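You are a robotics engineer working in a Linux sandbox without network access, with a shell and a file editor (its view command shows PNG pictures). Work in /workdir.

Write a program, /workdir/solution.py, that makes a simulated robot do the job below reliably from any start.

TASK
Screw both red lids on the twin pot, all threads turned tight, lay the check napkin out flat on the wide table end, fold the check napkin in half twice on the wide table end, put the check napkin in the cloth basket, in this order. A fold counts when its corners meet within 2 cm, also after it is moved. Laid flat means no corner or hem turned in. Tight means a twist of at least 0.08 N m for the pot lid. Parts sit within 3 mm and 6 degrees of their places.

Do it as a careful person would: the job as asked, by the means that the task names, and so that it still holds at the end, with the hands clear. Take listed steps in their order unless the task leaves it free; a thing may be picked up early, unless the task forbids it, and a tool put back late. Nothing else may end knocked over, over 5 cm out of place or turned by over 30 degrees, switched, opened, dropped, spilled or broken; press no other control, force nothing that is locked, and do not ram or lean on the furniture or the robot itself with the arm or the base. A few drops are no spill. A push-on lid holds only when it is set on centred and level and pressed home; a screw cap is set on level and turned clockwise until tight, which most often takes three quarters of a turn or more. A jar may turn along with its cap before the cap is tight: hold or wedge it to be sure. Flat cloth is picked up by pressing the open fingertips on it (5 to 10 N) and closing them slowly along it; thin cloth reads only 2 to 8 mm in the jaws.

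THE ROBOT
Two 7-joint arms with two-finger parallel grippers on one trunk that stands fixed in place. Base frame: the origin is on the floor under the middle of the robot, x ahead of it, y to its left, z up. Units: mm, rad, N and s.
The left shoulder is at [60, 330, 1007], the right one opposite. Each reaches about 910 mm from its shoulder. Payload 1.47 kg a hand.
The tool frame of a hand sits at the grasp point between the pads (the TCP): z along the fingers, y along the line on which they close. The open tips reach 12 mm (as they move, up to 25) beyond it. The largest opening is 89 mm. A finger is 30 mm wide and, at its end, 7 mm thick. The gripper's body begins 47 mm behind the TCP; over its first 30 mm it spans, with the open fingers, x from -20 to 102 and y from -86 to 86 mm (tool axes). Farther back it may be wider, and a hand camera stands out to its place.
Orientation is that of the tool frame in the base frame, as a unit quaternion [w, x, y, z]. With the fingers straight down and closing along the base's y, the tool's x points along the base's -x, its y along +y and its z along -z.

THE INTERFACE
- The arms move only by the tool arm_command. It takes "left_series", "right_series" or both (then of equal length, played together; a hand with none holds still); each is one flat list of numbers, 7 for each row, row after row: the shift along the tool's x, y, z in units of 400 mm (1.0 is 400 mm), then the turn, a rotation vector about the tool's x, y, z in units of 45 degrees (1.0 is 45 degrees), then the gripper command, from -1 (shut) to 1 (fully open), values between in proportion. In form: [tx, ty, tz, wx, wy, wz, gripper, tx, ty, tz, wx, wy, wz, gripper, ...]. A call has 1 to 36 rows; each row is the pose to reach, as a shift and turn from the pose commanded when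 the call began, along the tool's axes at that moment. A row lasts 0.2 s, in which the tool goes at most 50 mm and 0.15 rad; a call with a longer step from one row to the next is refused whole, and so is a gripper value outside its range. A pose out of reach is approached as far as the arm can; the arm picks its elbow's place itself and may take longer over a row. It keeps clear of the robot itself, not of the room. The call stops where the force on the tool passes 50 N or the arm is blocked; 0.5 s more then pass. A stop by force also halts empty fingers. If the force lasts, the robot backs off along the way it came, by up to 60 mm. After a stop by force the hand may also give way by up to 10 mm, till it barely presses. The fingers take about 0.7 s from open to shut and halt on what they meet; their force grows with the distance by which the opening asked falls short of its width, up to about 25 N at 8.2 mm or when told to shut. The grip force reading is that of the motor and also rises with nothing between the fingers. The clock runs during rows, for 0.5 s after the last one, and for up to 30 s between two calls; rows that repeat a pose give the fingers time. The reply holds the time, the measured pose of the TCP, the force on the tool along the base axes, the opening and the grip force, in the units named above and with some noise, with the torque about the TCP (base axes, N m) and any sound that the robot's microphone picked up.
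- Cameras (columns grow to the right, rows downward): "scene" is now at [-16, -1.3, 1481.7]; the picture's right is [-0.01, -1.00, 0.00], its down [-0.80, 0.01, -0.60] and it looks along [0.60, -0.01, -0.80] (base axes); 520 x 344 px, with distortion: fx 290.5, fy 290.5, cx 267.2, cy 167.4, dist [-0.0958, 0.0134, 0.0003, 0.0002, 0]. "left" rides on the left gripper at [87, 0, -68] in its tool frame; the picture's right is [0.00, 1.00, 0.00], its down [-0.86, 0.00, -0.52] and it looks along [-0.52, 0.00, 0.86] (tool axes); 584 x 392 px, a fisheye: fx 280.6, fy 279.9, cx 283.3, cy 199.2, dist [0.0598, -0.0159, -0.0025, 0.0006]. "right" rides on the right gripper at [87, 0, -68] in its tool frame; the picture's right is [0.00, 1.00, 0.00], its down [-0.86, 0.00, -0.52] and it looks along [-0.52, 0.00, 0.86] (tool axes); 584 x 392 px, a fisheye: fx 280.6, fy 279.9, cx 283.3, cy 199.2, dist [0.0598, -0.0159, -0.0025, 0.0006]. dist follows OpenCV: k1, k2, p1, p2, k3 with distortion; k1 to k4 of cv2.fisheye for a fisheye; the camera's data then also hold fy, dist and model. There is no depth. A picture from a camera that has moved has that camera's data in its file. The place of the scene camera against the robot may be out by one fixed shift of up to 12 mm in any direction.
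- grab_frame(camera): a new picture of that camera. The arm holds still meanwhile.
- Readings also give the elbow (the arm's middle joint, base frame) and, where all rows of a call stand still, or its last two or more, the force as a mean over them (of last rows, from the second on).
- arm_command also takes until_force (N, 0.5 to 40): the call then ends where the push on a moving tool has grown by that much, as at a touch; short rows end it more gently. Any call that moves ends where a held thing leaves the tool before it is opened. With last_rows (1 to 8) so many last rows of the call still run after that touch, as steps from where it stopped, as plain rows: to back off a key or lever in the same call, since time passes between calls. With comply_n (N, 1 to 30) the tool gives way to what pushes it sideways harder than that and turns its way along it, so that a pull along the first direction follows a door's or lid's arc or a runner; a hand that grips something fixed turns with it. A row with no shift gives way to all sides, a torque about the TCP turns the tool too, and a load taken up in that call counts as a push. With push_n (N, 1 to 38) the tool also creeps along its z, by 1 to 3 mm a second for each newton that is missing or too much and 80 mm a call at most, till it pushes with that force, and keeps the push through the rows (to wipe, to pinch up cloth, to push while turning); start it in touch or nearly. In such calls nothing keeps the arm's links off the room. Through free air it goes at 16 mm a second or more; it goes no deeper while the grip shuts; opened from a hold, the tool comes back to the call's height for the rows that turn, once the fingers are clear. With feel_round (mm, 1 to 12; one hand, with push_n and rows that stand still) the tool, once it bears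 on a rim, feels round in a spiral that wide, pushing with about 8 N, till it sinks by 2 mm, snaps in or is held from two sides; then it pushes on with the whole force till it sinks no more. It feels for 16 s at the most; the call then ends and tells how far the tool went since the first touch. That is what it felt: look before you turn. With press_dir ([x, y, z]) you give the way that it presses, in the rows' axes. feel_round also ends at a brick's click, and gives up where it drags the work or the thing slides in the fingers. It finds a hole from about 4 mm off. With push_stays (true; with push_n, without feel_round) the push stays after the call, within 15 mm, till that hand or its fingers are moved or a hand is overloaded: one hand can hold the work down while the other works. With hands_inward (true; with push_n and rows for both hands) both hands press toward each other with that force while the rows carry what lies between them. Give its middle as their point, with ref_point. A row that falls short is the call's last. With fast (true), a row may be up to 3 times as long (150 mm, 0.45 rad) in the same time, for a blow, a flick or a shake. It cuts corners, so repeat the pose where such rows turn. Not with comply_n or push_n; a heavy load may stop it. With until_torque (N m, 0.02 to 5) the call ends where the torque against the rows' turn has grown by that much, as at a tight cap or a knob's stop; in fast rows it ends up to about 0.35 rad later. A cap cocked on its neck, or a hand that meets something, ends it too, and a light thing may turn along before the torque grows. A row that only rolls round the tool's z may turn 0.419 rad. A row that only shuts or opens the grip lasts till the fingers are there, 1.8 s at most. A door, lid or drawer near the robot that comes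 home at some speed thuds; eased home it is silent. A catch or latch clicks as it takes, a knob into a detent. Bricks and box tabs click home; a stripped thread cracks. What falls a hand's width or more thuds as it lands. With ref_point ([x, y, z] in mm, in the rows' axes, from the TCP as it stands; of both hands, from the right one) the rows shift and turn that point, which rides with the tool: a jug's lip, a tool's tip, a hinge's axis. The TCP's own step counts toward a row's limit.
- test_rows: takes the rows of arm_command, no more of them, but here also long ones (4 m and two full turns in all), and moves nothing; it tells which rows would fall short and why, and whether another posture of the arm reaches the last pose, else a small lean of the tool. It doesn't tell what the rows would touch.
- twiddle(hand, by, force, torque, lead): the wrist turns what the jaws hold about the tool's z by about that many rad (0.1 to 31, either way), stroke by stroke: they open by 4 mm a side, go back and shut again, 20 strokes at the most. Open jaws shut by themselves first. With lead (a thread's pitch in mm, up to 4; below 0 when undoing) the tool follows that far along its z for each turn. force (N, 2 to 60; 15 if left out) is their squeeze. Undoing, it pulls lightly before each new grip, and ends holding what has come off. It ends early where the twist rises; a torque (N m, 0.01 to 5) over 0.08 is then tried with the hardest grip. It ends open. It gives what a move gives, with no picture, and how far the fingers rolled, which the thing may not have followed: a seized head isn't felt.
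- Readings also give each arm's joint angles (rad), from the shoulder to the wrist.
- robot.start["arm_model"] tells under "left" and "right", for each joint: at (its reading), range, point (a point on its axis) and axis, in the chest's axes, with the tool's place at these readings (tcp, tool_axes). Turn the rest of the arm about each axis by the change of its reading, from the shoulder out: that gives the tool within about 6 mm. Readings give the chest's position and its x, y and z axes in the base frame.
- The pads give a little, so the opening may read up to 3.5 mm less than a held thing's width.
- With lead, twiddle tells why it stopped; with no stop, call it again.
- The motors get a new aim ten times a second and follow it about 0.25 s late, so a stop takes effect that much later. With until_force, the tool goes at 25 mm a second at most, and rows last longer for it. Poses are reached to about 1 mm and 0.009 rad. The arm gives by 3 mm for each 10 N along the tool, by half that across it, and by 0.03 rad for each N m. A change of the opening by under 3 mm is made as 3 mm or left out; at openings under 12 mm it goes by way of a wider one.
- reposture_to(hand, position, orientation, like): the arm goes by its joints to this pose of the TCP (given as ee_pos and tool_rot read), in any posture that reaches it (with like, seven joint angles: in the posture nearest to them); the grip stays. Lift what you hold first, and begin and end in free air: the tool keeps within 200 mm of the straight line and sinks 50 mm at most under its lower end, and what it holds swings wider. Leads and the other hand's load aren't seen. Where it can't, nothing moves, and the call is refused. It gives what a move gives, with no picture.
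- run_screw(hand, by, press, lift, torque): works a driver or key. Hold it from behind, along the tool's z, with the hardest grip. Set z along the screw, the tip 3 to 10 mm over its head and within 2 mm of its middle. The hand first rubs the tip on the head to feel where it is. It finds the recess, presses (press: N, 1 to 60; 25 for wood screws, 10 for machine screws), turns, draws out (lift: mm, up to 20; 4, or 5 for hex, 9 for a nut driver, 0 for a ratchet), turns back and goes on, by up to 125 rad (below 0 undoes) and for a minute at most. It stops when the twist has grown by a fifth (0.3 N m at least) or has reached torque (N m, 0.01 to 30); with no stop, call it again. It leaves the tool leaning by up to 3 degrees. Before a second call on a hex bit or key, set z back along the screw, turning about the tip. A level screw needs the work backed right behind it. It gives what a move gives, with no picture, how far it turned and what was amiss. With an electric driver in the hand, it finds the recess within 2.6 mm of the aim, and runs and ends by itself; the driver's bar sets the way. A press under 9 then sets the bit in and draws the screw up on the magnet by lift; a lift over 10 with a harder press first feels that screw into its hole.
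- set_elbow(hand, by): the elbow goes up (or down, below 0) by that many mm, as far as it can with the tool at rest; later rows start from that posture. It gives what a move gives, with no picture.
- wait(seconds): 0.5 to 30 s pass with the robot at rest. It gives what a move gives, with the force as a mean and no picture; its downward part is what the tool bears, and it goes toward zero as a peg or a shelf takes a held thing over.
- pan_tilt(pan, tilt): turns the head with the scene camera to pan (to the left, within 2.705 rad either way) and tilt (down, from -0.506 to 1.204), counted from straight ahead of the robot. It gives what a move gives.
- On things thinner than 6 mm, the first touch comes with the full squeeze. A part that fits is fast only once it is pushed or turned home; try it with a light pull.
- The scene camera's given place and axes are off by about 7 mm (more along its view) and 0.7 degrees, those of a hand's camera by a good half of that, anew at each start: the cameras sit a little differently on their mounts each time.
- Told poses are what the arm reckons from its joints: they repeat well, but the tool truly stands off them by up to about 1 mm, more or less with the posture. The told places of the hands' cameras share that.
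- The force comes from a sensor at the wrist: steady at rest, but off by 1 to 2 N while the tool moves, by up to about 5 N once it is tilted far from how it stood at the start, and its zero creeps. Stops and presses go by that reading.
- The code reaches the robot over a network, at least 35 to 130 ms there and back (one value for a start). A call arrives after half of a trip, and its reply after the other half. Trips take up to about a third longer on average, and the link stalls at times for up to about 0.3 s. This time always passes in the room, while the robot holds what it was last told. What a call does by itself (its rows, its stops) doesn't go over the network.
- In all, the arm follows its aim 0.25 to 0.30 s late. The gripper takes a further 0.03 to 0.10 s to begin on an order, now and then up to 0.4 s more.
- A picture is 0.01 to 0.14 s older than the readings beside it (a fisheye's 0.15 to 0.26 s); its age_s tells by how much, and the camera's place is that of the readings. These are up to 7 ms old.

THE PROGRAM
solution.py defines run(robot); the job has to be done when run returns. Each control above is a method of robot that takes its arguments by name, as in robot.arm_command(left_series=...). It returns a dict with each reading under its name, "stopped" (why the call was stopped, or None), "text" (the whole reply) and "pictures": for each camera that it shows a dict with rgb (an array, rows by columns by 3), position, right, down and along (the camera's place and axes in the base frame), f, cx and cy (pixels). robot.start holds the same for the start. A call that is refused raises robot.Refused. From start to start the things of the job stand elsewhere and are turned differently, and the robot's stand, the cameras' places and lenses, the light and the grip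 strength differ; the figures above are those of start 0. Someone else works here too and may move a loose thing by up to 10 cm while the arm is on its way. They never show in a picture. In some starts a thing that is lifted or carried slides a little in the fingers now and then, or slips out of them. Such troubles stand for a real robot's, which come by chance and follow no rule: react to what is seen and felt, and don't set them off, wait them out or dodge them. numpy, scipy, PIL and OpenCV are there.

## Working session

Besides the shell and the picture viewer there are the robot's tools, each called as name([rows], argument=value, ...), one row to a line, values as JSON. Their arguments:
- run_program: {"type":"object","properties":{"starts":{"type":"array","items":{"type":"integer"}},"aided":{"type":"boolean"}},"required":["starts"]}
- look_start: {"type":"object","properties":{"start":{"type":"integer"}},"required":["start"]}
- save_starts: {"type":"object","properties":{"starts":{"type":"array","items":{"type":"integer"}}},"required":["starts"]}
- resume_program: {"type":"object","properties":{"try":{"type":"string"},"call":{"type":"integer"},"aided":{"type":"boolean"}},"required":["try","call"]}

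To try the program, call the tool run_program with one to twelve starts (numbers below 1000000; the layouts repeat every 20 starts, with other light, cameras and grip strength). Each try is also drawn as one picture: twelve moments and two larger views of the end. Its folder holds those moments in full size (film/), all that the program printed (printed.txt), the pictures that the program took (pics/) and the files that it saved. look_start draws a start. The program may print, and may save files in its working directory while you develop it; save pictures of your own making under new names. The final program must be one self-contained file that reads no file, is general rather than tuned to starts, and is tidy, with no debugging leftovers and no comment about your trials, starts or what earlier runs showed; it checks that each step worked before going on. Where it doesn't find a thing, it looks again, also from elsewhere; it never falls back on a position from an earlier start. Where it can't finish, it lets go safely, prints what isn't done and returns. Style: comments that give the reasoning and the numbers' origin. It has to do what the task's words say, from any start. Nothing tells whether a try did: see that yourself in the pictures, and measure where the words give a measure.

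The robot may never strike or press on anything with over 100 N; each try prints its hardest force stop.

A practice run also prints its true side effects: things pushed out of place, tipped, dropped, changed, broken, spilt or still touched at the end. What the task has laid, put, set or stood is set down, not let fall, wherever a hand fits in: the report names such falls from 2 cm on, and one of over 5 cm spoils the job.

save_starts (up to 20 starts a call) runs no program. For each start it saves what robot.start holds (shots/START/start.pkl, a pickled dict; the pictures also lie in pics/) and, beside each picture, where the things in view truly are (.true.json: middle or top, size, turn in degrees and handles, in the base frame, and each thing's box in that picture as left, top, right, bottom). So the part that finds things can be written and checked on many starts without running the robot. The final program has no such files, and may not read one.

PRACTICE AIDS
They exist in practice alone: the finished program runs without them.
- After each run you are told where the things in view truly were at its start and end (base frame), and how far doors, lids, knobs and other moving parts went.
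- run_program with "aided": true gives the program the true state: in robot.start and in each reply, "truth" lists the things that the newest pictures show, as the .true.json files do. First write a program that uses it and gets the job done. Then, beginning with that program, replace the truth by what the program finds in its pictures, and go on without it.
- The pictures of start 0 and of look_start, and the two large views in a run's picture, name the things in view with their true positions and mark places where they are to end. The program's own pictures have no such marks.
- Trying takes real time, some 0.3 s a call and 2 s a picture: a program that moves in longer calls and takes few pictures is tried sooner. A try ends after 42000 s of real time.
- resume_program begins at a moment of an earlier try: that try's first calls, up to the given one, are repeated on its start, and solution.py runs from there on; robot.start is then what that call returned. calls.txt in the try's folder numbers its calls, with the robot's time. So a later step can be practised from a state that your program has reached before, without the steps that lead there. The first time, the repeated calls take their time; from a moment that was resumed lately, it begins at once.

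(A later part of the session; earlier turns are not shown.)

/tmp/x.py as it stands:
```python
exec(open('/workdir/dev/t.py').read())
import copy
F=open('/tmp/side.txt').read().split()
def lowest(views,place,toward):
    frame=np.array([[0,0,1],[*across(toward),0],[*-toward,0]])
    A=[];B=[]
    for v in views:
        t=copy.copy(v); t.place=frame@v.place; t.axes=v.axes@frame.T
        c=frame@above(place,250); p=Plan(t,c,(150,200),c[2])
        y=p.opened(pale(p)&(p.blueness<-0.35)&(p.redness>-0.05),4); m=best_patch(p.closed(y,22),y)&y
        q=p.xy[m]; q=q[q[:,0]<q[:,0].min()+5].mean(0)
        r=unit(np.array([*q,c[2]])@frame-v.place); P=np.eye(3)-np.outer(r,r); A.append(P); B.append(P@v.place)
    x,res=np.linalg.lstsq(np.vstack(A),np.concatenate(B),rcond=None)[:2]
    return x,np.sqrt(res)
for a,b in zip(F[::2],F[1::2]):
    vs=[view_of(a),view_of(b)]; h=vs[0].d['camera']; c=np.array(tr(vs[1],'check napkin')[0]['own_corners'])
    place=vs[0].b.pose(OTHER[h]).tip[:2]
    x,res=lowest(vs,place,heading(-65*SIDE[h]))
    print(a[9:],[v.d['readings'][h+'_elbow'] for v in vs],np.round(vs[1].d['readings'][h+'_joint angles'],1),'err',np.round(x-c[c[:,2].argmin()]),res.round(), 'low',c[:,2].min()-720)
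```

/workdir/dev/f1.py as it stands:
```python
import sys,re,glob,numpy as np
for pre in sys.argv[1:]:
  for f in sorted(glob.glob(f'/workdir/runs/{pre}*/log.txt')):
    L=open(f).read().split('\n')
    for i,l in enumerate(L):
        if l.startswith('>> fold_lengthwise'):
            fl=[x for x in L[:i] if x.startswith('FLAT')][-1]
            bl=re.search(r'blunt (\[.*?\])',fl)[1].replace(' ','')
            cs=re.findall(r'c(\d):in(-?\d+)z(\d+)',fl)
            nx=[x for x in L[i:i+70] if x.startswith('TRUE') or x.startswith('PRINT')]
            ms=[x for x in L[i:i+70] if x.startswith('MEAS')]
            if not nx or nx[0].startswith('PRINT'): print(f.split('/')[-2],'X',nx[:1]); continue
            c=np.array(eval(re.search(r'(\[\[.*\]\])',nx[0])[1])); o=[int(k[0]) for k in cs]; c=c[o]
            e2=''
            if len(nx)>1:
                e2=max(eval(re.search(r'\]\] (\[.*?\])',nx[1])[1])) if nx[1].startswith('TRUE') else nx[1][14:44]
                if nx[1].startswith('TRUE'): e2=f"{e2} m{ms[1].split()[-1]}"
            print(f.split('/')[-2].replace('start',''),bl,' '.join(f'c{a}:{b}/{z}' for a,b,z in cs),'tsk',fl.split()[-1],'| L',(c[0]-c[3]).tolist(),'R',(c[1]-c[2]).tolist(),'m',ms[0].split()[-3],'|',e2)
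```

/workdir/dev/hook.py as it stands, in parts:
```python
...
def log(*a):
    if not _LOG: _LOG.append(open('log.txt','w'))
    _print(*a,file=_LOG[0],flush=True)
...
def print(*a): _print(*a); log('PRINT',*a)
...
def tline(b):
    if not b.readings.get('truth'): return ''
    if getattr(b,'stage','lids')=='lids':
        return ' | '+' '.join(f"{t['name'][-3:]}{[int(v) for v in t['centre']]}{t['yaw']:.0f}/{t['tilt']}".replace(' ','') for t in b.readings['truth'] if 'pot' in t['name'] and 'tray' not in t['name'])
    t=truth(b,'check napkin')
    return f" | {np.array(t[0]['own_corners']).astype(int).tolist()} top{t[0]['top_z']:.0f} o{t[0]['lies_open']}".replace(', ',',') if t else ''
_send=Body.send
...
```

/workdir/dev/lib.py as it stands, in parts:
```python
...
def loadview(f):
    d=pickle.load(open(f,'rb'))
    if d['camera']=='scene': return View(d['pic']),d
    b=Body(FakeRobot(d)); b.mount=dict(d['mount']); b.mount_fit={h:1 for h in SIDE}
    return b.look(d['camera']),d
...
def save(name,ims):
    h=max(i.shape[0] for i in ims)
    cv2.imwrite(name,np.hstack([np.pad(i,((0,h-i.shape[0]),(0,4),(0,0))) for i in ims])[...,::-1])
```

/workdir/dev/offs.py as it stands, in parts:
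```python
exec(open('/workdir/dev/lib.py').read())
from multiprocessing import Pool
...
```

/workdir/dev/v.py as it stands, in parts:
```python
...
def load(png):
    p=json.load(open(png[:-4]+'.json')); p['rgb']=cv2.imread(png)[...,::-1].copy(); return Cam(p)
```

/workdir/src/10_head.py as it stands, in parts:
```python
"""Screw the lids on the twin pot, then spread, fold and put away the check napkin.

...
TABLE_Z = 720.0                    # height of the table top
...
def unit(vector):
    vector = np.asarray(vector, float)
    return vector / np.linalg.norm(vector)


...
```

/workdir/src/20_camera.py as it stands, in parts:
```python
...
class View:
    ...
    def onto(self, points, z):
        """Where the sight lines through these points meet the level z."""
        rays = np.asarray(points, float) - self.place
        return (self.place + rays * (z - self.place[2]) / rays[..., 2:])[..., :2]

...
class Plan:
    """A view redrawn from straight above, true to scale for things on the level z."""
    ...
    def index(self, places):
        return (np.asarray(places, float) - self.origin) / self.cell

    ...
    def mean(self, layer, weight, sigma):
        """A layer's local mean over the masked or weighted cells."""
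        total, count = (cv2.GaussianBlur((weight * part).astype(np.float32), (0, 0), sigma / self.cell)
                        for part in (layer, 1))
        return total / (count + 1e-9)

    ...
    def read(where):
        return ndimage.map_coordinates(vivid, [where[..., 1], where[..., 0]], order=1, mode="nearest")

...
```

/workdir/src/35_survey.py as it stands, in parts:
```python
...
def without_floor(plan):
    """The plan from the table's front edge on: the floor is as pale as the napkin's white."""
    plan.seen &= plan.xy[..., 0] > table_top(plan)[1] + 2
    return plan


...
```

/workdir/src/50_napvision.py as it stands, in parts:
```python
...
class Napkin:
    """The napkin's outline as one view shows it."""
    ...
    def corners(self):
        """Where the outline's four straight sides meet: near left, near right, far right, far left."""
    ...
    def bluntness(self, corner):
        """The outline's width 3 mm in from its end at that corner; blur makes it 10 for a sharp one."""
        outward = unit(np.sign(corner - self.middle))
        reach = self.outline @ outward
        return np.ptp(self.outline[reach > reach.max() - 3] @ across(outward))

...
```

```bash
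cd /workdir; ls runs | cut -c1-3 | uniq -c | tail -22 | tr '\n' ' '; echo; python3 dev/f1.py 088 089 090 091 092 093 094 095 2>&1 | cut -c1-150
```

```text
      1 075       1 076       1 077       1 078       1 079       1 080       1 081       1 082       1 083       1 084       1 085       1 086       1 087       1 088       1 089      12 090       1 091       1 092      12 093      12 094      12 095      12 096 
090_80 [11,12,12,16] c0:2/1 c1:2/5 c2:1/1 c3:8/3 tsk 11 | L [-1, 9, -3] R [-2, 2, -4] m 5.2 | 9.9 m8.3
090_81 [14,11,12,12] c0:4/1 c1:-2/5 c2:1/1 c3:1/1 tsk -12 | L [-3, -3, -1] R [-2, -4, -3] m 5.9 | the arm fell short
090_81 [14,12,11,14] c0:2/1 c1:-1/6 c2:1/3 c3:1/1 tsk 6 | L [-3, 3, -1] R [1, 5, -4] m 1.9 | 118.4 m140.5
090_82 [12,12,11,15] c0:2/1 c1:1/6 c2:-2/1 c3:0/1 tsk 7 | L [0, 3, -1] R [-1, 5, -2] m 3.7 | 118.0 m116.7
090_82 [15,11,12,16] c0:-4/1 c1:2/7 c2:-1/1 c3:3/1 tsk -3 | L [0, 1, 0] R [-3, -1, -4] m 115.7 | after the first fold the corne
090_83 [12,12,14,19] c0:3/1 c1:1/4 c2:-1/1 c3:3/1 tsk 5 | L [-2, 3, 0] R [-1, 3, 0] m 4.6 | 21.2 m13.4
090_86 [12,11,11,14] c0:2/3 c1:1/3 c2:-1/1 c3:2/1 tsk 7 | L [-1, 5, -1] R [-1, 6, 0] m 1.6 | 64.8 m44.8
090_86 [9,12,14,15] c0:0/5 c1:2/1 c2:-4/1 c3:3/2 tsk 7 | L [0, 4, -3] R [-1, 3, 0] m 5.8 | 10.3 m3.7
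090_87 [9,11,9,16] c0:-1/1 c1:0/8 c2:-3/1 c3:2/1 tsk 7 | L [-1, 4, 0] R [-1, 2, -2] m 2.3 | 9.7 m11.5
090_89 [14,11,11,12] c0:3/1 c1:0/4 c2:-0/1 c3:0/9 tsk 6 | L [-2, 4, -10] R [0, 3, -1] m 3.0 | 102.8 m87.8
090_89 [15,11,9,14] c0:0/1 c1:1/5 c2:-1/1 c3:2/4 tsk 11 | L [-2, 5, -1] R [-2, 7, 0] m 8.2 | 124.3 m154.1
090_92 [12,12,9,12] c0:-1/2 c1:-0/6 c2:-2/3 c3:11/4 tsk 16 | L [0, 12, -4] R [-1, 4, -4] m 4.7 | 11.7 m5.3
090_93 [11,10,14,16] c0:5/1 c1:1/6 c2:-0/1 c3:1/1 tsk -2 | L [-2, -1, 0] R [0, 1, -3] m 6.2 | 10.4 m8.1
090_93 [12,14,14,11] c3:2/7 c2:2/1 c1:-2/1 c0:-0/1 tsk -7 | L [0, -5, -5] R [-4, -3, -1] m 1.6 | 94.8 m99.3
090_96 [11,12,9,14] c0:2/1 c1:1/5 c2:2/4 c3:6/4 tsk 8 | L [0, 8, -5] R [0, 0, -6] m 1.8 | 14.5 m2.5
090_96 [14,12,12,16] c0:-2/1 c1:0/1 c2:-1/1 c3:2/3 tsk 10 | L [0, 7, -4] R [0, 5, 0] m 2.7 | 14.3 m3.6
090_99 [22,9,12,11] c3:10/7 c2:-1/10 c1:-1/1 c0:1/3 tsk -16 | L [-10, -16, -6] R [0, -2, -1] m 3.7 | 20.5 m8.1
093_100 [9,10,9,15] c0:-2/1 c1:-1/5 c2:-4/1 c3:6/2 tsk 19 | L [1, 13, -2] R [-1, 6, 0] m 4.5 | 
093_102 [19,14,14,14] c3:10/6 c2:1/2 c1:5/1 c0:1/1 tsk -8 | L [-10, -11, -3] R [-2, 0, -2] m 4.9 | 
093_103 [11,11,11,15] c0:-5/1 c1:1/6 c2:-3/1 c3:-0/1 tsk 4 | L [0, -1, -1] R [-5, 0, 0] m 4.2 | in row 11 (right hand): the he
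093_104 [11,12,9,14] c0:0/1 c1:2/6 c2:-4/1 c3:6/2 tsk 17 | L [2, 11, -2] R [-1, 4, -1] m 3.0 | in row 4 (left hand): the arm 
093_105 [9,14,11,14] c0:2/7 c1:3/9 c2:14/1 c3:7/2 tsk -3 | L [0, 10, -5] R [0, 1, -1] m 7.3 | 
093_107 [12,11,11,14] c0:-4/1 c1:3/7 c2:-0/6 c3:1/1 tsk 1 | L [3, -1, 0] R [-4, -1, -11] m 0.2 | 
093_108 [11,12,11,12] c0:-0/1 c1:1/5 c2:-4/2 c3:6/2 tsk 19 | L [2, 13, -3] R [-1, 4, -4] m 2.8 | 
093_109 [12,12,9,14] c0:-3/1 c1:4/5 c2:-3/1 c3:3/1 tsk 16 | L [1, 11, -1] R [0, 5, 0] m 7.3 | in row 3 (right hand): the hel
093_110 [9,12,10,15] c0:-1/1 c1:2/5 c2:-3/1 c3:4/1 tsk 13 | L [1, 11, -1] R [0, 3, -1] m 9.0 | in row 8 (right hand): the hel
093_111 [12,12,11,14] c0:1/1 c1:0/7 c2:-2/1 c3:9/4 tsk 15 | L [4, 11, -4] R [0, 3, -1] m 3.3 | in row 3 (right hand): the hel
093_113 [12,11,12,12] c0:3/1 c1:-0/8 c2:1/1 c3:5/2 tsk 4 | L [-1, 6, -3] R [0, -2, -3] m 5.0 | 
093_114 [15,11,11,12] c0:-1/1 c1:3/7 c2:-3/1 c3:8/7 tsk 17 | L [2, 8, -7] R [-3, 4, 0] m 7.4 | fell short
094_120 [15,11,12,11] c3:7/10 c2:-3/1 c1:-1/1 c0:-1/1 tsk -2 | L [-14, -11, 0] R [-2, 5, 0] m 4.1 | 98.7 m55.2
094_120 [16,12,19,14] c1:2/1 c0:1/1 c3:10/7 c2:0/7 tsk -3 | L [-3, 2, -3] R [7, -6, -7] m 2.5 | 120.3 m48.7
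094_121 [11,12,11,16] c0:6/1 c1:-1/8 c2:0/1 c3:1/1 tsk 1 | L [-3, 2, 0] R [0, 0, -3] m 3.7 | 9.9 m1.3
094_121 [15,11,11,11] c0:3/1 c1:1/9 c2:-3/1 c3:8/16 tsk 14 | L [3, 9, -14] R [-1, 2, -1] m 3.4 | 12.4 m5.7
094_122 [11,14,14,12] c0:1/1 c1:1/7 c2:0/2 c3:7/1 tsk 10 | L [-2, 10, 2] R [1, 2, -3] m 4.4 | 18.0 m11.2
094_122 [16,14,12,11] c3:9/10 c2:1/14 c1:5/6 c0:2/3 tsk -20 | L [-3, -7, -15] R [-26, -6, -9] m 9.2 | 167.3 m71.6
094_123 [12,12,11,16] c0:1/1 c1:1/8 c2:-1/2 c3:1/1 tsk -3 | L [0, -1, 0] R [-1, -1, -3] m 3.8 | 8.7 m6.7
094_123 [9,14,12,15] c0:0/7 c1:1/1 c2:-0/2 c3:2/1 tsk -3 | L [1, 0, -1] R [0, -1, -4] m 5.4 | 12.4 m11.1
094_126 [9,11,11,15] c0:-1/1 c1:3/8 c2:-2/1 c3:7/2 tsk 15 | L [2, 12, -5] R [0, 6, -2] m 3.5 | 66.1 m48.9
094_126 [11,12,12,14] c0:-0/3 c1:2/7 c2:-2/1 c3:7/2 tsk 17 | L [2, 13, -4] R [-1, 5, 0] m 9.7 | 35.2 m21.0
094_127 [11,11,11,14] c0:0/1 c1:1/5 c2:-4/1 c3:-1/1 tsk 2 | L [-1, 1, 0] R [2, 1, 0] m 7.9 | 89.5 m47.5
094_127 [11,11,11,18] c0:-1/1 c1:4/7 c2:0/1 c3:-1/1 tsk 7 | L [0, 4, 0] R [0, 5, -2] m 6.7 | 36.1 m45.4
094_129 [11,12,12,12] c0:2/1 c1:2/7 c2:-1/1 c3:9/2 tsk 12 | L [1, 10, -3] R [0, 3, -1] m 6.7 | 13.3 m6.7
094_129 [14,12,12,18] c0:-2/1 c1:2/6 c2:-1/2 c3:1/1 tsk 13 | L [0, 7, -1] R [-1, 5, -3] m 2.4 | 191.1 m61.2
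094_132 [12,10,12,16] c0:2/1 c1:1/5 c2:-1/1 c3:0/1 tsk -3 | L [-1, 0, 0] R [1, 1, 0] m 6.9 | 16.7 m18.5
094_132 [9,12,9,15] c0:0/1 c1:1/1 c2:-2/6 c3:0/1 tsk -1 | L [-2, 1, 0] R [0, 1, -5] m 7.0 | 10.5 m6.7
094_135 [15,11,11,16] c0:-0/1 c1:1/8 c2:-2/1 c3:-1/1 tsk 3 | L [-1, 2, 0] R [-1, 3, -2] m 3.0 | 11.8 m13.5
094_135 [12,9,14,14] c3:2/8 c2:5/16 c1:1/1 c0:0/1 tsk -6 | L [0, -4, -3] R [-28, -8, 0] m 6.4 | 22.4 m16.2
094_136 [11,9,14,18] c0:0/1 c1:0/7 c2:0/1 c3:2/1 tsk 4 | L [-1, 4, 0] R [1, 2, -4] m 4.6 | 13.2 m1.9
094_136 [11,11,14,16] c0:1/1 c1:-1/6 c2:1/2 c3:0/1 tsk -1 | L [-2, 0, -1] R [-1, 2, -2] m 3.4 | 8.6 m3.6
094_139 [15,11,9,15] c0:0/1 c1:3/7 c2:-2/1 c3:8/4 tsk 15 | L [3, 8, -3] R [-1, 3, -2] m 9.3 | 14.0 m1.6
094_139 [14,16,14,14] c2:-0/1 c3:4/1 c0:-1/1 c1:9/3 tsk 12 | L [0, 3, -9] R [-1, 0, -1] m 0.7 | 21.8 m10.1
095_140 [10,11,9,15] c0:1/1 c1:2/7 c2:-1/1 c3:6/3 tsk 7 | L [2, 7, -3] R [1, 1, 0] m 5.1 | 13.7 m8.8
095_140 [14,12,14,19] c0:3/1 c1:0/1 c2:17/1 c3:2/1 tsk -12 | L [-3, 7, -1] R [5, 5, 1] m 9.2 | 23.9 m16.9
095_141 [14,12,11,18] c0:2/2 c1:1/6 c2:-2/1 c3:1/1 tsk 2 | L [-2, 2, 0] R [-1, 4, -2] m 6.8 | 39.7 m22.7
095_141 [14,12,11,15] c0:3/1 c1:2/7 c2:-1/1 c3:7/2 tsk 8 | L [0, 8, -3] R [-1, 1, -1] m 6.6 | 50.9 m12.6
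095_142 [12,11,11,14] c0:2/1 c1:3/8 c2:0/1 c3:8/3 tsk 12 | L [3, 17, -4] R [2, 1, -5] m 1.0 | 121.0 m81.7
095_142 [12,12,11,15] c0:2/4 c1:2/7 c2:-1/2 c3:6/4 tsk 16 | L [0, 12, -3] R [0, 5, -4] m 3.9 | 24.8 m31.9
095_143 [12,11,9,19] c0:1/1 c1:1/5 c2:-1/1 c3:-0/1 tsk 0 | L [-2, 0, 0] R [0, 1, -1] m 7.2 | 15.3 m27.6
095_143 [11,11,11,15] c0:-2/1 c1:2/4 c2:0/1 c3:1/1 tsk 8 | L [-1, 5, 0] R [2, 5, 0] m 2.8 | 71.4 m49.8
095_144 [11,11,11,15] c0:0/1 c1:3/5 c2:-1/1 c3:7/2 tsk 15 | L [1, 10, -1] R [0, 5, 0] m 11.4 | 39.2 m44.5
095_144 [11,12,11,18] c0:-1/3 c1:3/5 c2:-0/1 c3:3/1 tsk 17 | L [0, 11, 2] R [1, 6, 0] m 0.9 | 19.5 m7.6
095_145 [9,10,9,15] c0:1/1 c1:-1/7 c2:-1/1 c3:7/2 tsk 11 | L [1, 10, -3] R [2, 1, -1] m 5.4 | 23.6 m15.2
095_145 [9,11,11,14] c0:-0/3 c1:2/3 c2:-2/1 c3:6/3 tsk 18 | L [2, 14, -2] R [0, 6, -1] m 1.0 | 25.0 m22.3
095_146 [11,11,9,12] c0:0/2 c1:1/7 c2:-1/1 c3:10/6 tsk 19 | L [6, 13, -5] R [1, 4, -1] m 1.1 | 22.8 m16.1
095_146 [9,11,15,15] c0:5/7 c1:3/7 c2:15/1 c3:9/2 tsk -1 | L [1, 12, -1] R [8, 3, -4] m 8.4 | 23.6 m11.1
095_148 [9,11,18,14] c0:-2/1 c1:1/6 c2:-1/1 c3:2/1 tsk 15 | L [-1, 9, 0] R [0, 7, 0] m 0.5 | 14.6 m13.4
095_148 [9,12,12,12] c0:-0/3 c1:3/7 c2:1/1 c3:1/1 tsk 9 | L [1, 9, -1] R [2, 3, -1] m 0.5 | 25.4 m18.7
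095_151 [14,12,11,16] c0:-5/1 c1:1/4 c2:-1/1 c3:-5/1 tsk -3 | L [-1, 10, 0] R [11, 3, 0] m 2.1 | 55.2 m46.5
095_153 [9,9,9,14] c0:-1/4 c1:-0/6 c2:-4/1 c3:7/2 tsk 14 | L [1, 14, -4] R [0, 2, 0] m 1.3 | 56.7 m71.9
095_153 [9,7,9,12] c2:-1/1 c3:-1/0 c0:-3/2 c1:2/8 tsk 15 | L [-1, 11, -8] R [10, 9, -1] m 4.7 | 103.0 m68.6
095_154 [9,11,15,15] c0:-1/5 c1:3/4 c2:-1/1 c3:16/11 tsk 9 | L [5, 11, -10] R [-1, -1, 0] m 3.8 | 25.8 m5.8
095_157 [12,11,15,15] c0:-0/3 c1:1/8 c2:-4/2 c3:7/3 tsk 12 | L [2, 12, -4] R [0, 0, -4] m 1.8 | 16.4 m5.6
095_157 [9,10,11,11] c2:-1/1 c3:9/13 c0:5/1 c1:-4/1 tsk 3 | L [-4, 4, 1] R [-2, 4, 0] m 4.6 | 55.3 m48.4
```

```bash
cd /workdir; cat dev/lib.py; cat dev/rb.sh; cat dev/build.sh; ls runs/096_start167 | tr '\n' ' '; grep -n "pic\|>>" runs/096_start167/log.txt | sed -n '28,70p' | tr '\n' ' '
```

```text
import glob,pickle,re,sys
for _f in sorted(glob.glob('/workdir/src/*.py')): exec(compile(open(_f).read(),_f,'exec'))
np.set_printoptions(suppress=True, linewidth=220, precision=1)
class FakeRobot:
    def __init__(s,d): s.d=d; s.start=dict(d['readings'],pictures={})
    def grab_frame(s,camera): return {'pictures':{camera:s.d['pic']}}
def loadview(f):
    d=pickle.load(open(f,'rb'))
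    if d['camera']=='scene': return View(d['pic']),d
    b=Body(FakeRobot(d)); b.mount=dict(d['mount']); b.mount_fit={h:1 for h in SIDE}
    return b.look(d['camera']),d
def loadlayout(run):
    L=Layout(); s=pickle.load(open(f'{run}/state.pkl','rb'))['L']; L.front=s[0]; L.tray=np.array(s[1]); L.basket=np.array(s[2]); L.pot=list(np.array(s[3])); return L
def img(plan,*masks):
    im=plan.rgb.clip(0,255).astype(np.uint8).copy()
    for m,c in zip(masks,[(0,0,255),(0,255,0),(255,0,255)]):
        cv2.drawContours(im,cv2.findContours(m.astype(np.uint8),cv2.RETR_LIST,cv2.CHAIN_APPROX_NONE)[0],-1,c,1)
    return im[::-1,::-1]
def save(name,ims):
    h=max(i.shape[0] for i in ims)
    cv2.imwrite(name,np.hstack([np.pad(i,((0,h-i.shape[0]),(0,4),(0,0))) for i in ims])[...,::-1])
#!/bin/bash
# rb.sh 'RUN:CALL RUN:CALL' dev/x.py : build for resumes of those runs (state picked by the clock)
cd /workdir; python3 - "$1" > /tmp/state.py <<'P'
import pickle,glob,sys,numpy as np
S=[]
for a in sys.argv[1].split():
    r,c=a.split(':'); r='runs/'+r; s=pickle.load(open(r+'/state.pkl','rb'))
    t=[float(l.split()[1]) for l in open(r+'/calls.txt') if l.split()[0]==c][0]
    S.append({'n':int(r.split('start')[1]),'key':t,'L':(float(s['L'][0]),*[np.round(x,1).tolist() for x in s['L'][1:]]),'mount':{h:np.array(m).tolist() for h,m in s['mount'].items()}})
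print('STATES='+repr(S))
print([(s['n'],s['key']) for s in S],file=sys.stderr)
P
shift; dev/build.sh dev/hook.py /tmp/state.py "$@"
#!/bin/bash
cd /workdir; cat src/*.py "$@" > solution.py; python3 -m py_compile solution.py && rm -rf __pycache__
calls.txt film film.png log.txt pics printed.txt solution.py state.pkl v003_scene.pkl v005_right.pkl v007_right.pkl v013_right.pkl v015_right.pkl v035_right.pkl v037_right.pkl v043_right.pkl v045_right.pkl v065_right.pkl v067_right.pkl v069_right.pkl v071_right.pkl v079_left.pkl v081_left.pkl v088_scene.pkl v092_right.pkl v099_scene.pkl v105_right.pkl v111_right.pkl v113_right.pkl v115_right.pkl v122_right.pkl v124_right.pkl v131_right.pkl v133_right.pkl v147_right.pkl v150_right.pkl v154_left.pkl v155_right.pkl v169_left.pkl v172_left.pkl v174_left.pkl v183_left.pkl v185_left.pkl 141:#113 pic right 143:#115 pic right 145:>> iron 152:#122 pic right 154:#124 pic right 156:>> iron 163:#131 pic right 165:#133 pic right 168:>> fold_lengthwise 181:#147 pic right 184:#150 pic right 187:>> fold_crosswise 192:#154 pic left 194:#155 pic right 209:#169 pic left 212:#172 pic left 215:>> put_in_basket 217:#174 pic left 218:>> take_crest 227:#183 pic left 229:#185 pic left 
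```

```bash
cd /workdir; cat > /tmp/c3.py <<'E'
exec(open('/workdir/dev/lib.py').read())
rows=[]
for s in sys.argv[1:]:
    run=f'runs/{s}'; L=open(run+'/log.txt').read().split('\n')
    i=[k for k,l in enumerate(L) if l.startswith('>> fold_lengthwise')][0]
    pics=[(int(l.split()[0][1:]),l.split()[2],k) for k,l in enumerate(L) if ' pic ' in l]
    before=[p for p in pics if p[2]<i][-2:]; after=[p for p in pics if p[2]>i][:2]
    ims=[]
    for n,cam,_ in before+after:
        v,d=loadview(f'{run}/v{n:03d}_{cam}.pkl')
        t=[t for t in d['readings']['truth'] if t['name']=='check napkin'][0]; c=np.array(t['own_corners'])
        P=Plan(v,c[3][:2]+[-15,-15],50,cell=0.4); im=P.rgb.clip(0,255).astype(np.uint8).copy()
        j=P.index(v.onto(c[3],722)); cv2.circle(im,(int(j[1]),int(j[0])),2,(0,0,255),-1)
        ims.append(im[::-1,::-1])
    rows.append(np.hstack(ims))
cv2.imwrite('/tmp/c3.png',np.vstack(rows)[...,::-1])
E
python3 /tmp/c3.py 096_start167 096_start160 096_start170 096_start171
```

```text
(no output)
```

View /tmp/c3.png

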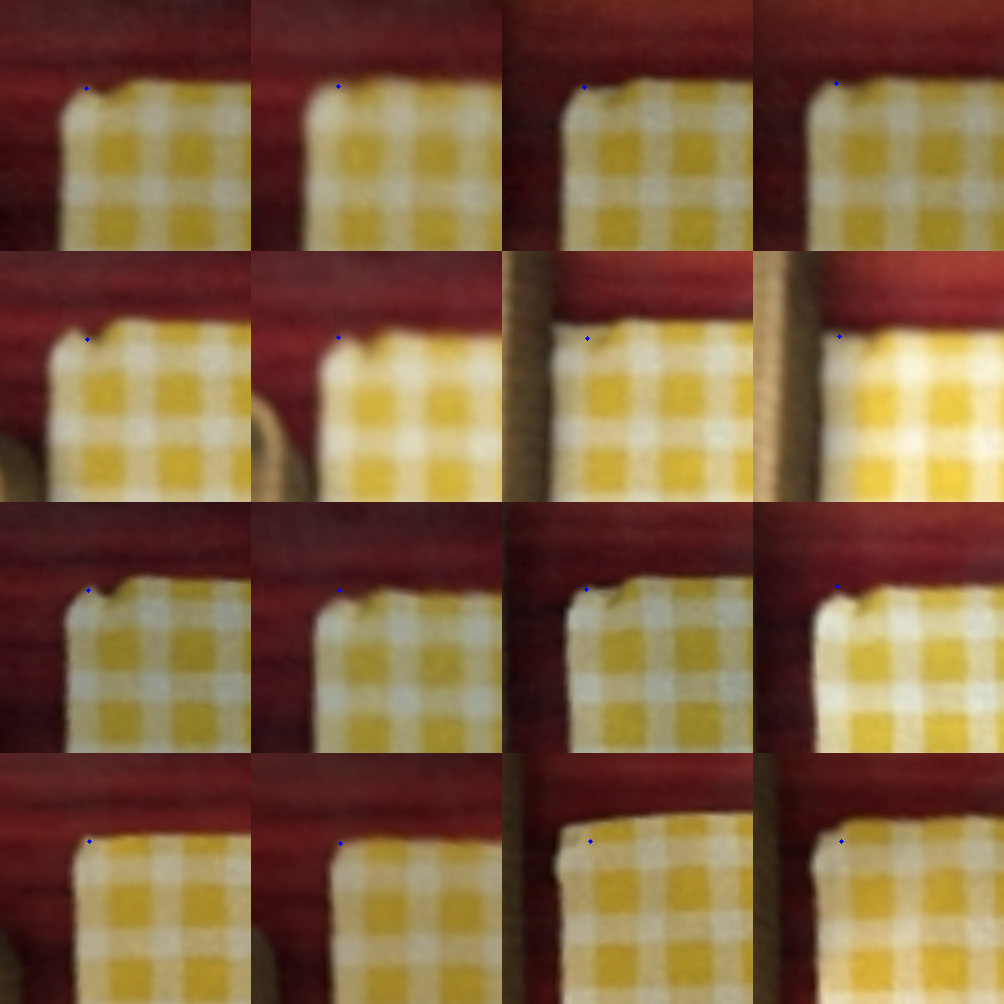

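```bash
cd /workdir; cat > dev/i1.py <<'E'
import sys,re,glob,numpy as np
np.set_printoptions(suppress=True,precision=0)
rows=[]
for pre in sys.argv[1:]:
  for f in sorted(glob.glob(f'/workdir/runs/{pre}*/log.txt')):
    L=open(f).read().split('\n')
    F=[i for i,l in enumerate(L) if l.startswith('FLAT')]
    for a,b in zip(F,F[1:]):
        if any(l.startswith('>>') and 'iron' not in l for l in L[a:b]): continue
        m=re.search(r'blunt \[(.*?)\]',L[a]); bl=eval('['+m[1]+']')
        cs=re.findall(r'c(\d):in(-?\d+)z(-?\d+)',L[a]); cs2=re.findall(r'c(\d):in(-?\d+)z(-?\d+)',L[b])
        if len(cs)<4 or cs[3][0]!='3' or bl[3]<19: continue
        M=[x for x in L[a:b] if x.startswith('#') and ' t=' in x and 'reposture' not in x]
        k=[j for j,x in enumerate(M) if 'push_n' in x]
        for j in k:
            def C(x): return np.array(eval(re.search(r'\| (\[\[.*\]\])',x)[1]))
            def P(x):
                m=re.search(r'L(\[[-\d.,]*\]) y(-?\d+) l(\[.*?\])',x); return np.array(eval(m[1])),int(m[2]),eval(m[3])
            c=C(M[j-2])[3]; p,y,l=P(M[j-2])
            if np.linalg.norm(p[:2]-c[:2])>50: continue
            p1=P(M[j-1])[0]; c1=C(M[j-1])[3]; p2=P(M[j])[0]; c2=C(M[j])[3]; c3=C(M[j+1])[3]
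            rows.append((int(cs2[3][1]),f"{f.split('/')[-2].replace('start','')} bl{bl[3]} in{cs[3][1]} yaw{y} lean{l} start{p-[*c[:2],0]} mid{p1-[*c[:2],0]} tip{c1-[*c[:2],720]} end{p2-[*c[:2],0]} tip{c2-[*c[:2],720]} rel{c3-[*c[:2],720]} -> in{cs2[3][1]} z{cs2[3][2]}"))
            break
for r in sorted(rows): print(re.sub(r'\.(?=[ \]])','',re.sub(' +',' ',r[1])).replace('[ ','['))
E
python3 dev/i1.py 090 093 094 095 096
```

```text
094_127 bl24 in5 yaw180 lean[4, 0] start[8 -1 12] mid[-0 -10 5] tip[3 4 1] end[9 -3 1] tip[14 12 1] rel[11 10 1] -> in-1 z1
094_127 bl25 in5 yaw180 lean[4, 0] start[6 2 12] mid[-4 -7 4] tip[5 5 1] end[8 3 1] tip[17 15 1] rel[14 13 1] -> in-1 z1
093_103 bl24 in6 yaw180 lean[4, 0] start[3 2 13] mid[-6 -8 4] tip[5 4 1] end[0 -3 1] tip[13 8 1] rel[10 7 1] -> in-0 z1
094_132 bl19 in-2 yaw270 lean[0, 0] start[-6 -3 11] mid[-14 -11 4] tip[1 1 1] end[-4 -2 1] tip[12 11 0] rel[10 10 1] -> in0 z1
094_132 bl25 in3 yaw270 lean[0, 0] start[-2 2 11] mid[-10 -8 2] tip[5 4 1] end[1 3 1] tip[16 15 0] rel[14 14 1] -> in0 z1
095_143 bl25 in2 yaw180 lean[4, 0] start[4 0 13] mid[-5 -9 4] tip[4 5 1] end[4 -1 2] tip[14 12 1] rel[11 11 1] -> in-0 z1
096_171 bl26 in5 yaw270 lean[0, 0] start[4 -1 12] mid[-5 -9 3] tip[-1 -1 1] end[5 1 0] tip[9 9 0] rel[7 9 1] -> in0 z1
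090_93 bl25 in4 yaw270 lean[0, 0] start[0 2 11] mid[-8 -6 3] tip[6 5 1] end[2 2 0] tip[16 14 0] rel[13 14 1] -> in1 z1
094_123 bl22 in1 yaw180 lean[6, 0] start[3 -3 13] mid[-7 -11 4] tip[0 1 1] end[2 -6 2] tip[8 7 1] rel[6 6 1] -> in1 z1
094_123 bl24 in2 yaw180 lean[4, 0] start[2 0 12] mid[-7 -9 4] tip[1 4 1] end[4 -0 2] tip[13 13 1] rel[9 8 1] -> in1 z1
094_123 bl26 in5 yaw180 lean[4, 0] start[4 4 12] mid[-4 -5 3] tip[5 7 1] end[6 4 2] tip[16 15 1] rel[13 14 1] -> in1 z1
095_141 bl26 in5 yaw180 lean[26, 0] start[15 -1 18] mid[6 -9 11] tip[3 2 1] end[20 0 7] tip[17 14 1] rel[14 10 1] -> in1 z1
095_143 bl19 in1 yaw180 lean[4, 0] start[6 -4 13] mid[-4 -13 4] tip[1 1 1] end[6 -5 2] tip[12 8 1] rel[9 8 1] -> in1 z1
095_148 bl24 in6 yaw270 lean[0, 0] start[3 1 11] mid[-6 -8 3] tip[0 -2 1] end[5 0 0] tip[11 7 0] rel[9 7 1] -> in1 z1
090_86 bl24 in9 yaw270 lean[0, 0] start[6 0 12] mid[-3 -9 3] tip[1 4 1] end[6 -2 1] tip[10 11 0] rel[8 9 1] -> in2 z1
090_87 bl24 in4 yaw180 lean[4, 0] start[4 2 12] mid[-6 -7 5] tip[3 4 1] end[4 -0 3] tip[13 10 1] rel[9 10 1] -> in2 z1
093_107 bl24 in7 yaw180 lean[4, 0] start[7 3 12] mid[-3 -8 4] tip[3 4 1] end[4 -3 1] tip[11 9 1] rel[8 7 1] -> in2 z1
094_123 bl22 in1 yaw180 lean[6, 0] start[3 -3 13] mid[-6 -12 5] tip[0 0 1] end[1 -8 2] tip[8 5 1] rel[5 4 1] -> in2 z1
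094_136 bl22 in-1 yaw270 lean[0, 0] start[-6 -0 12] mid[-15 -10 4] tip[1 0 1] end[-4 0 0] tip[12 12 0] rel[10 10 1] -> in2 z1
095_140 bl21 in3 yaw270 lean[0, 0] start[2 -2 12] mid[-9 -11 3] tip[0 1 1] end[0 -3 0] tip[10 9 0] rel[8 7 1] -> in2 z1
090_83 bl24 in5 yaw180 lean[6, 0] start[7 -1 13] mid[-2 -9 5] tip[1 4 1] end[8 -2 2] tip[14 11 1] rel[10 9 1] -> in3 z1
093_109 bl27 in5 yaw180 lean[2, 0] start[3 1 12] mid[-5 -7 4] tip[1 -3 1] end[6 2 -1] tip[15 4 1] rel[9 -3 1] -> in3 z1
093_110 bl27 in5 yaw270 lean[0, 0] start[3 0 11] mid[-5 -10 2] tip[1 -6 1] end[5 -1 1] tip[12 2 1] rel[10 5 1] -> in4 z1
093_113 bl26 in9 yaw270 lean[0, 0] start[6 0 11] mid[-1 -10 3] tip[6 -5 1] end[9 -0 1] tip[16 4 1] rel[11 -3 2] -> in5 z2
096_169 bl24 in3 yaw180 lean[2, 0] start[1 2 12] mid[-8 -6 3] tip[0 -6 1] end[3 2 1] tip[10 2 1] rel[9 4 3] -> in5 z3
090_96 bl28 in5 yaw270 lean[0, 0] start[1 2 12] mid[-8 -7 3] tip[3 -5 1] end[1 0 1] tip[12 2 1] rel[11 5 4] -> in6 z4
093_100 bl25 in7 yaw180 lean[0, 0] start[5 1 11] mid[-4 -8 3] tip[0 -10 1] end[5 -1 1] tip[9 -2 0] rel[5 -8 2] -> in6 z2
093_104 bl24 in10 yaw270 lean[0, 0] start[6 0 11] mid[-1 -9 3] tip[2 -7 1] end[9 0 1] tip[13 2 1] rel[7 -3 2] -> in6 z2
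093_108 bl26 in11 yaw270 lean[0, 0] start[6 1 11] mid[-2 -8 3] tip[2 -7 1] end[7 0 1] tip[11 1 1] rel[6 -5 2] -> in6 z2
095_140 bl25 in5 yaw270 lean[0, 0] start[1 1 12] mid[-8 -8 3] tip[1 -6 1] end[1 -1 1] tip[11 0 1] rel[10 4 3] -> in6 z3
095_145 bl26 in6 yaw270 lean[0, 0] start[5 -0 12] mid[-5 -9 2] tip[-1 -8 1] end[6 1 1] tip[10 2 1] rel[8 5 3] -> in6 z3
096_170 bl26 in7 yaw270 lean[0, 0] start[2 2 11] mid[-6 -7 3] tip[4 -5 1] end[4 2 2] tip[15 4 1] rel[13 8 2] -> in6 z2
093_105 bl24 in3 yaw270 lean[0, 0] start[4 -3 11] mid[-6 -13 3] tip[1 -7 1] end[5 -4 1] tip[13 2 1] rel[10 6 2] -> in7 z2
094_122 bl26 in9 yaw270 lean[0, 0] start[8 1 11] mid[-2 -9 3] tip[2 -7 1] end[8 -0 1] tip[12 1 1] rel[10 5 1] -> in7 z1
094_126 bl26 in9 yaw270 lean[0, 0] start[5 2 12] mid[-4 -8 3] tip[2 -5 1] end[6 1 1] tip[13 3 1] rel[11 8 2] -> in7 z2
095_141 bl22 in3 yaw180 lean[24, 0] start[12 1 15] mid[4 -9 9] tip[-4 -9 0] end[17 -1 6] tip[9 -1 0] rel[7 3 2] -> in7 z2
095_144 bl25 in9 yaw270 lean[0, 0] start[3 6 10] mid[-5 -4 3] tip[2 -4 1] end[5 4 0] tip[14 3 1] rel[12 6 2] -> in7 z2
095_145 bl25 in11 yaw270 lean[0, 0] start[6 1 11] mid[-1 -8 3] tip[2 -6 1] end[9 1 1] tip[13 3 1] rel[11 7 2] -> in7 z2
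095_153 bl28 in10 yaw270 lean[0, 0] start[4 1 11] mid[-4 -7 3] tip[0 -5 1] end[5 1 1] tip[11 3 1] rel[9 6 2] -> in7 z2
095_157 bl25 in10 yaw270 lean[0, 0] start[2 3 11] mid[-5 -5 3] tip[3 -4 1] end[4 2 1] tip[13 3 1] rel[11 6 3] -> in7 z3
096_164 bl28 in10 yaw270 lean[0, 0] start[8 0 12] mid[-2 -9 3] tip[3 -6 1] end[10 2 1] tip[15 4 1] rel[8 -3 1] -> in7 z1
096_167 bl26 in7 yaw180 lean[4, 0] start[8 2 12] mid[-2 -6 3] tip[1 -8 1] end[9 3 2] tip[12 2 1] rel[11 4 2] -> in7 z2
090_80 bl25 in5 yaw270 lean[0, 0] start[1 2 9] mid[-7 -6 4] tip[1 -6 1] end[2 0 0] tip[12 0 1] rel[10 3 3] -> in8 z3
090_86 bl28 in15 yaw270 lean[0, 0] start[9 4 10] mid[2 -5 4] tip[5 -4 1] end[12 2 2] tip[16 3 1] rel[13 7 2] -> in8 z2
093_114 bl25 in12 yaw270 lean[0, 0] start[13 -4 10] mid[5 -13 4] tip[-1 -5 4] end[16 -5 1] tip[8 0 9] rel[10 7 7] -> in8 z7
094_126 bl21 in7 yaw270 lean[0, 0] start[2 3 10] mid[-7 -6 3] tip[-2 -8 1] end[4 3 1] tip[8 1 1] rel[6 5 2] -> in8 z2
094_139 bl26 in10 yaw270 lean[0, 0] start[10 -1 11] mid[1 -9 3] tip[-4 -3 1] end[11 -1 1] tip[5 6 1] rel[7 8 4] -> in8 z4
095_142 bl26 in12 yaw270 lean[0, 0] start[10 2 11] mid[-1 -9 3] tip[-2 -2 0] end[10 1 1] tip[8 7 1] rel[9 9 3] -> in8 z3
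096_160 bl25 in8 yaw270 lean[0, 0] start[5 0 11] mid[-3 -8 3] tip[0 -6 1] end[9 3 0] tip[14 4 1] rel[11 8 3] -> in8 z3
093_111 bl25 in12 yaw270 lean[0, 0] start[7 -1 10] mid[-2 -10 4] tip[-4 -6 0] end[8 -1 1] tip[5 1 1] rel[7 5 4] -> in9 z4
094_129 bl26 in11 yaw180 lean[4, 0] start[10 -1 13] mid[1 -10 5] tip[4 -3 1] end[12 -1 2] tip[16 5 1] rel[14 7 2] -> in9 z2
095_146 bl24 in8 yaw270 lean[0, 0] start[4 4 11] mid[-5 -6 2] tip[2 -6 1] end[4 1 1] tip[11 0 1] rel[9 4 2] -> in9 z2
095_146 bl26 in9 yaw270 lean[0, 0] start[9 -0 11] mid[0 -11 3] tip[-4 -5 1] end[11 -2 1] tip[7 4 1] rel[7 6 6] -> in10 z6
090_92 bl26 in10 yaw270 lean[0, 0] start[9 1 11] mid[0 -9 3] tip[-2 -3 0] end[11 -1 1] tip[8 4 1] rel[9 8 4] -> in11 z4
095_151 bl25 in18 yaw270 lean[0, 0] start[12 9 12] mid[3 -1 3] tip[1 0 1] end[14 8 1] tip[12 9 0] rel[10 9 1] -> in16 z1
095_151 bl31 in17 yaw270 lean[0, 0] start[7 12 11] mid[-2 3 3] tip[0 0 1] end[5 7 1] tip[7 4 0] rel[6 3 1] -> in16 z1
095_151 bl32 in16 yaw270 lean[0, 0] start[7 11 11] mid[-2 2 3] tip[0 0 1] end[6 8 1] tip[7 6 0] rel[5 6 1] -> in17 z1
```

```bash
cd /workdir; cat > dev/i2.py <<'E'
exec(open('/workdir/dev/lib.py').read())
rows=[]
for pre in sys.argv[1:]:
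  for f in sorted(glob.glob(f'/workdir/runs/{pre}*/log.txt')):
    run=f[:-8]; L=open(f).read().split('\n'); pics=[]
    for l in L:
        if ' pic ' in l: pics.append((int(l.split()[0][1:]),l.split()[2]))
        if l.startswith('FLAT') and ' c3:' in l:
            vs=[loadview(f'{run}/v{n:03d}_{cam}.pkl') for n,cam in pics[-2:]]
            t=[t for t in vs[1][1]['readings']['truth'] if t['name']=='check napkin'][0]; own=np.array(t['own_corners'])
            N=[Napkin(without_floor(Plan(v,own.mean(0),(220,330),TABLE_Z+2))) for v,_ in vs]
            C=[n.corners() for n in N]
            for k,(c,i,z) in enumerate(re.findall(r'c(\d):in(-?\d+)z(-?\d+)',l)):
                r=[]
                for j in ((0,1) if k<2 else (1,0)):
                    out=unit(np.sign(C[j][k]-N[j].middle)); cam=vs[j][0].place
                    r+=[N[j].bluntness(C[j][k]),C[j][k]@out-(N[j].outline@out).max(),(C[j][k]-cam[:2])@out/(cam[2]-722)]
                rows.append([int(run.split('start')[1]),pics[-1][0],k,int(c),int(i),int(z),*r])
np.save('/tmp/i2.npy',rows)
E
python3 dev/i2.py 090 093 094 095 096; python3 - <<'E'
import numpy as np
np.set_printoptions(suppress=True,precision=1,linewidth=200)
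R=np.load('/tmp/i2.npy'); print(len(R),R[:,[8,11]].mean(0))
def show(n,m):
    print(n,m.sum(),'across blunt',np.percentile(R[m,6],[5,50,95]),'gap',np.percentile(R[m,7],[5,50,95]),'over blunt',np.percentile(R[m,9],[5,50,95]),'gap',np.percentile(R[m,10],[5,50,95]))
i,z=R[:,4],R[:,5]
show('flat',(z<=2)&(i<=2)&(R[:,6]<18)); show('tent',(z<=1)&(i>=4)&(R[:,6]>=21)); show('notch',(z<=4)&(i>=5)&(R[:,6]<18)&(R[:,3]==3)); show('mild up',(z>=5)&(i<=4))
print(R[(z>=5)&(i>=6)][:,[0,1,2,3,4,5,6,7,9,10]])
E
```

```text
948 [0.8 0.4]
flat 423 across blunt [ 9.9 12.7 15.6] gap [-0.3  3.3  7. ] over blunt [ 8.5 11.3 15.6] gap [-0.6  3.   6.3]
tent 49 across blunt [21.8 25.5 29.1] gap [4.1 6.7 9.3] over blunt [18.4 24.  28.3] gap [ 6.5  9.4 11.5]
notch 39 across blunt [12.7 14.1 15.6] gap [5.7 7.3 9.5] over blunt [12.7 14.1 16.3] gap [ 6.5  8.7 11.8]
mild up 181 across blunt [ 9.9 11.3 12.7] gap [-3.7 -1.3  2.1] over blunt [ 9.9 11.3 14.1] gap [-1.9  0.4  3.9]
[[ 91.  169.    0.    3.    6.   10.   15.6   2.5  18.4   5.2]
 [ 91.  312.    0.    3.    9.    6.   24.    5.7  25.5   6.2]
 [ 91.  321.    0.    3.    9.    6.   22.6   6.1  25.5   7.1]
 [ 91.  330.    0.    3.   10.    6.   24.    6.5  26.9   8.2]
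 [ 99.  129.    0.    3.    6.   10.   17.    1.1  19.8   3.5]
 [ 99.  143.    0.    3.   10.    7.   22.6   4.9  25.5   5.5]
 [102.  102.    0.    3.    7.    9.   17.    2.4  24.    4.1]
 [102.  112.    0.    3.   10.    6.   21.2   6.4  24.    6.2]
 [114.   70.    3.    3.    8.    7.   13.4   7.5  14.1  10.2]
 [120.   90.    0.    3.    8.   10.   15.6   2.6  21.2   6.6]
 [120.   99.    0.    3.    7.   10.   15.6   3.9  21.2   6.1]
 [120.  108.    0.    3.    7.   10.   15.6   4.1  19.8   6.6]
 [120.  213.    2.    3.    8.    7.   19.8   4.9  24.    6.9]
 [120.  228.    2.    3.   10.    7.   17.    5.5  26.9   7.1]
 [120.  237.    2.    3.    9.    7.   22.6   5.7  25.5   6.5]
 [120.  252.    2.    3.   10.    7.   19.8   5.9  26.9   6.9]
 [121.  226.    3.    3.    8.   17.   12.7   2.   11.3   5. ]
 [121.  235.    3.    3.    8.   16.   12.7   3.1  10.6   5.4]
 [121.  249.    3.    3.    8.   16.    9.9   1.9  11.3   5. ]
 [122.  213.    0.    3.    7.   10.   17.    3.6  24.    8.2]
 [122.  223.    0.    3.    8.   10.   15.6   4.1  25.5   7.8]
 [122.  232.    0.    3.    9.   10.   17.    4.5  24.    7.3]
 [137.  237.    2.    3.   12.   10.   25.5   8.7  24.    9.3]
 [137.  251.    2.    3.   12.    8.   26.9   7.7  26.9   8.1]
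 [137.  265.    2.    3.   11.    8.   25.5   6.2  25.5   6.7]
 [137.  279.    2.    3.   12.    8.   24.    6.2  25.5   7. ]
 [137.  288.    2.    3.   11.    8.   24.    6.   25.5   6. ]
 [137.  303.    2.    3.   13.    8.   26.9   5.9  25.5   6.5]
 [137.  317.    2.    3.   12.    8.   26.9   7.8  25.5   6.8]
 [137.  333.    2.    3.   12.    8.   25.5   7.   25.5   6.3]
 [146.   62.    3.    3.   10.    6.   14.1  10.9  14.1  11.9]
 [154.  542.    3.    3.   14.   11.   17.    9.4  14.1  11.6]
 [154.  551.    3.    3.   16.   11.   17.    8.5  17.   10.9]
 [154.  560.    3.    3.   16.   11.   15.6   8.1  16.3  10.7]
 [154.  569.    3.    3.   16.   11.   15.6   7.4  17.   10.5]
 [157.  275.    1.    3.    9.   12.   15.6   7.4  12.7   9.8]
 [157.  284.    1.    3.    9.   13.    9.9   5.1  14.1   9.5]
 [161.  248.    3.    3.    6.   17.   12.    6.3  11.3   9.7]
 [165.  211.    1.    1.   10.   12.   18.4   0.9  22.6   5. ]
 [165.  211.    3.    3.   10.   15.   12.7   4.9  11.3   9.2]
 [165.  220.    1.    1.   10.   11.   17.    2.   22.6   5.8]
 [165.  220.    3.    3.   12.   15.   11.3   5.8  12.7  10.2]
 [166.  140.    0.    3.   10.   10.   18.4   3.8  22.6   5.8]
 [166.  156.    0.    3.    8.    7.   22.6   4.1  24.    4.4]
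 [166.  165.    0.    3.   10.    7.   25.5   6.1  25.5   6.3]
 [166.  174.    0.    3.   10.    7.   21.2   4.8  25.5   7. ]
 [166.  183.    0.    3.    8.    7.   21.2   5.3  26.9   6. ]
 [166.  192.    0.    3.   11.    7.   19.8   5.7  24.    6.9]
 [166.  265.    0.    3.    8.    8.   14.1   2.9  12.7   3. ]
 [166.  275.    0.    3.    6.    8.   12.7   1.3  14.1   2.4]
 [168.  335.    2.    3.    9.   10.   15.6   8.1  22.6  10.1]
 [168.  344.    2.    3.    7.   10.   15.6   6.2  22.6   8.1]
 [168.  353.    2.    3.    7.   10.   14.1   4.4  22.6   7.9]]
```

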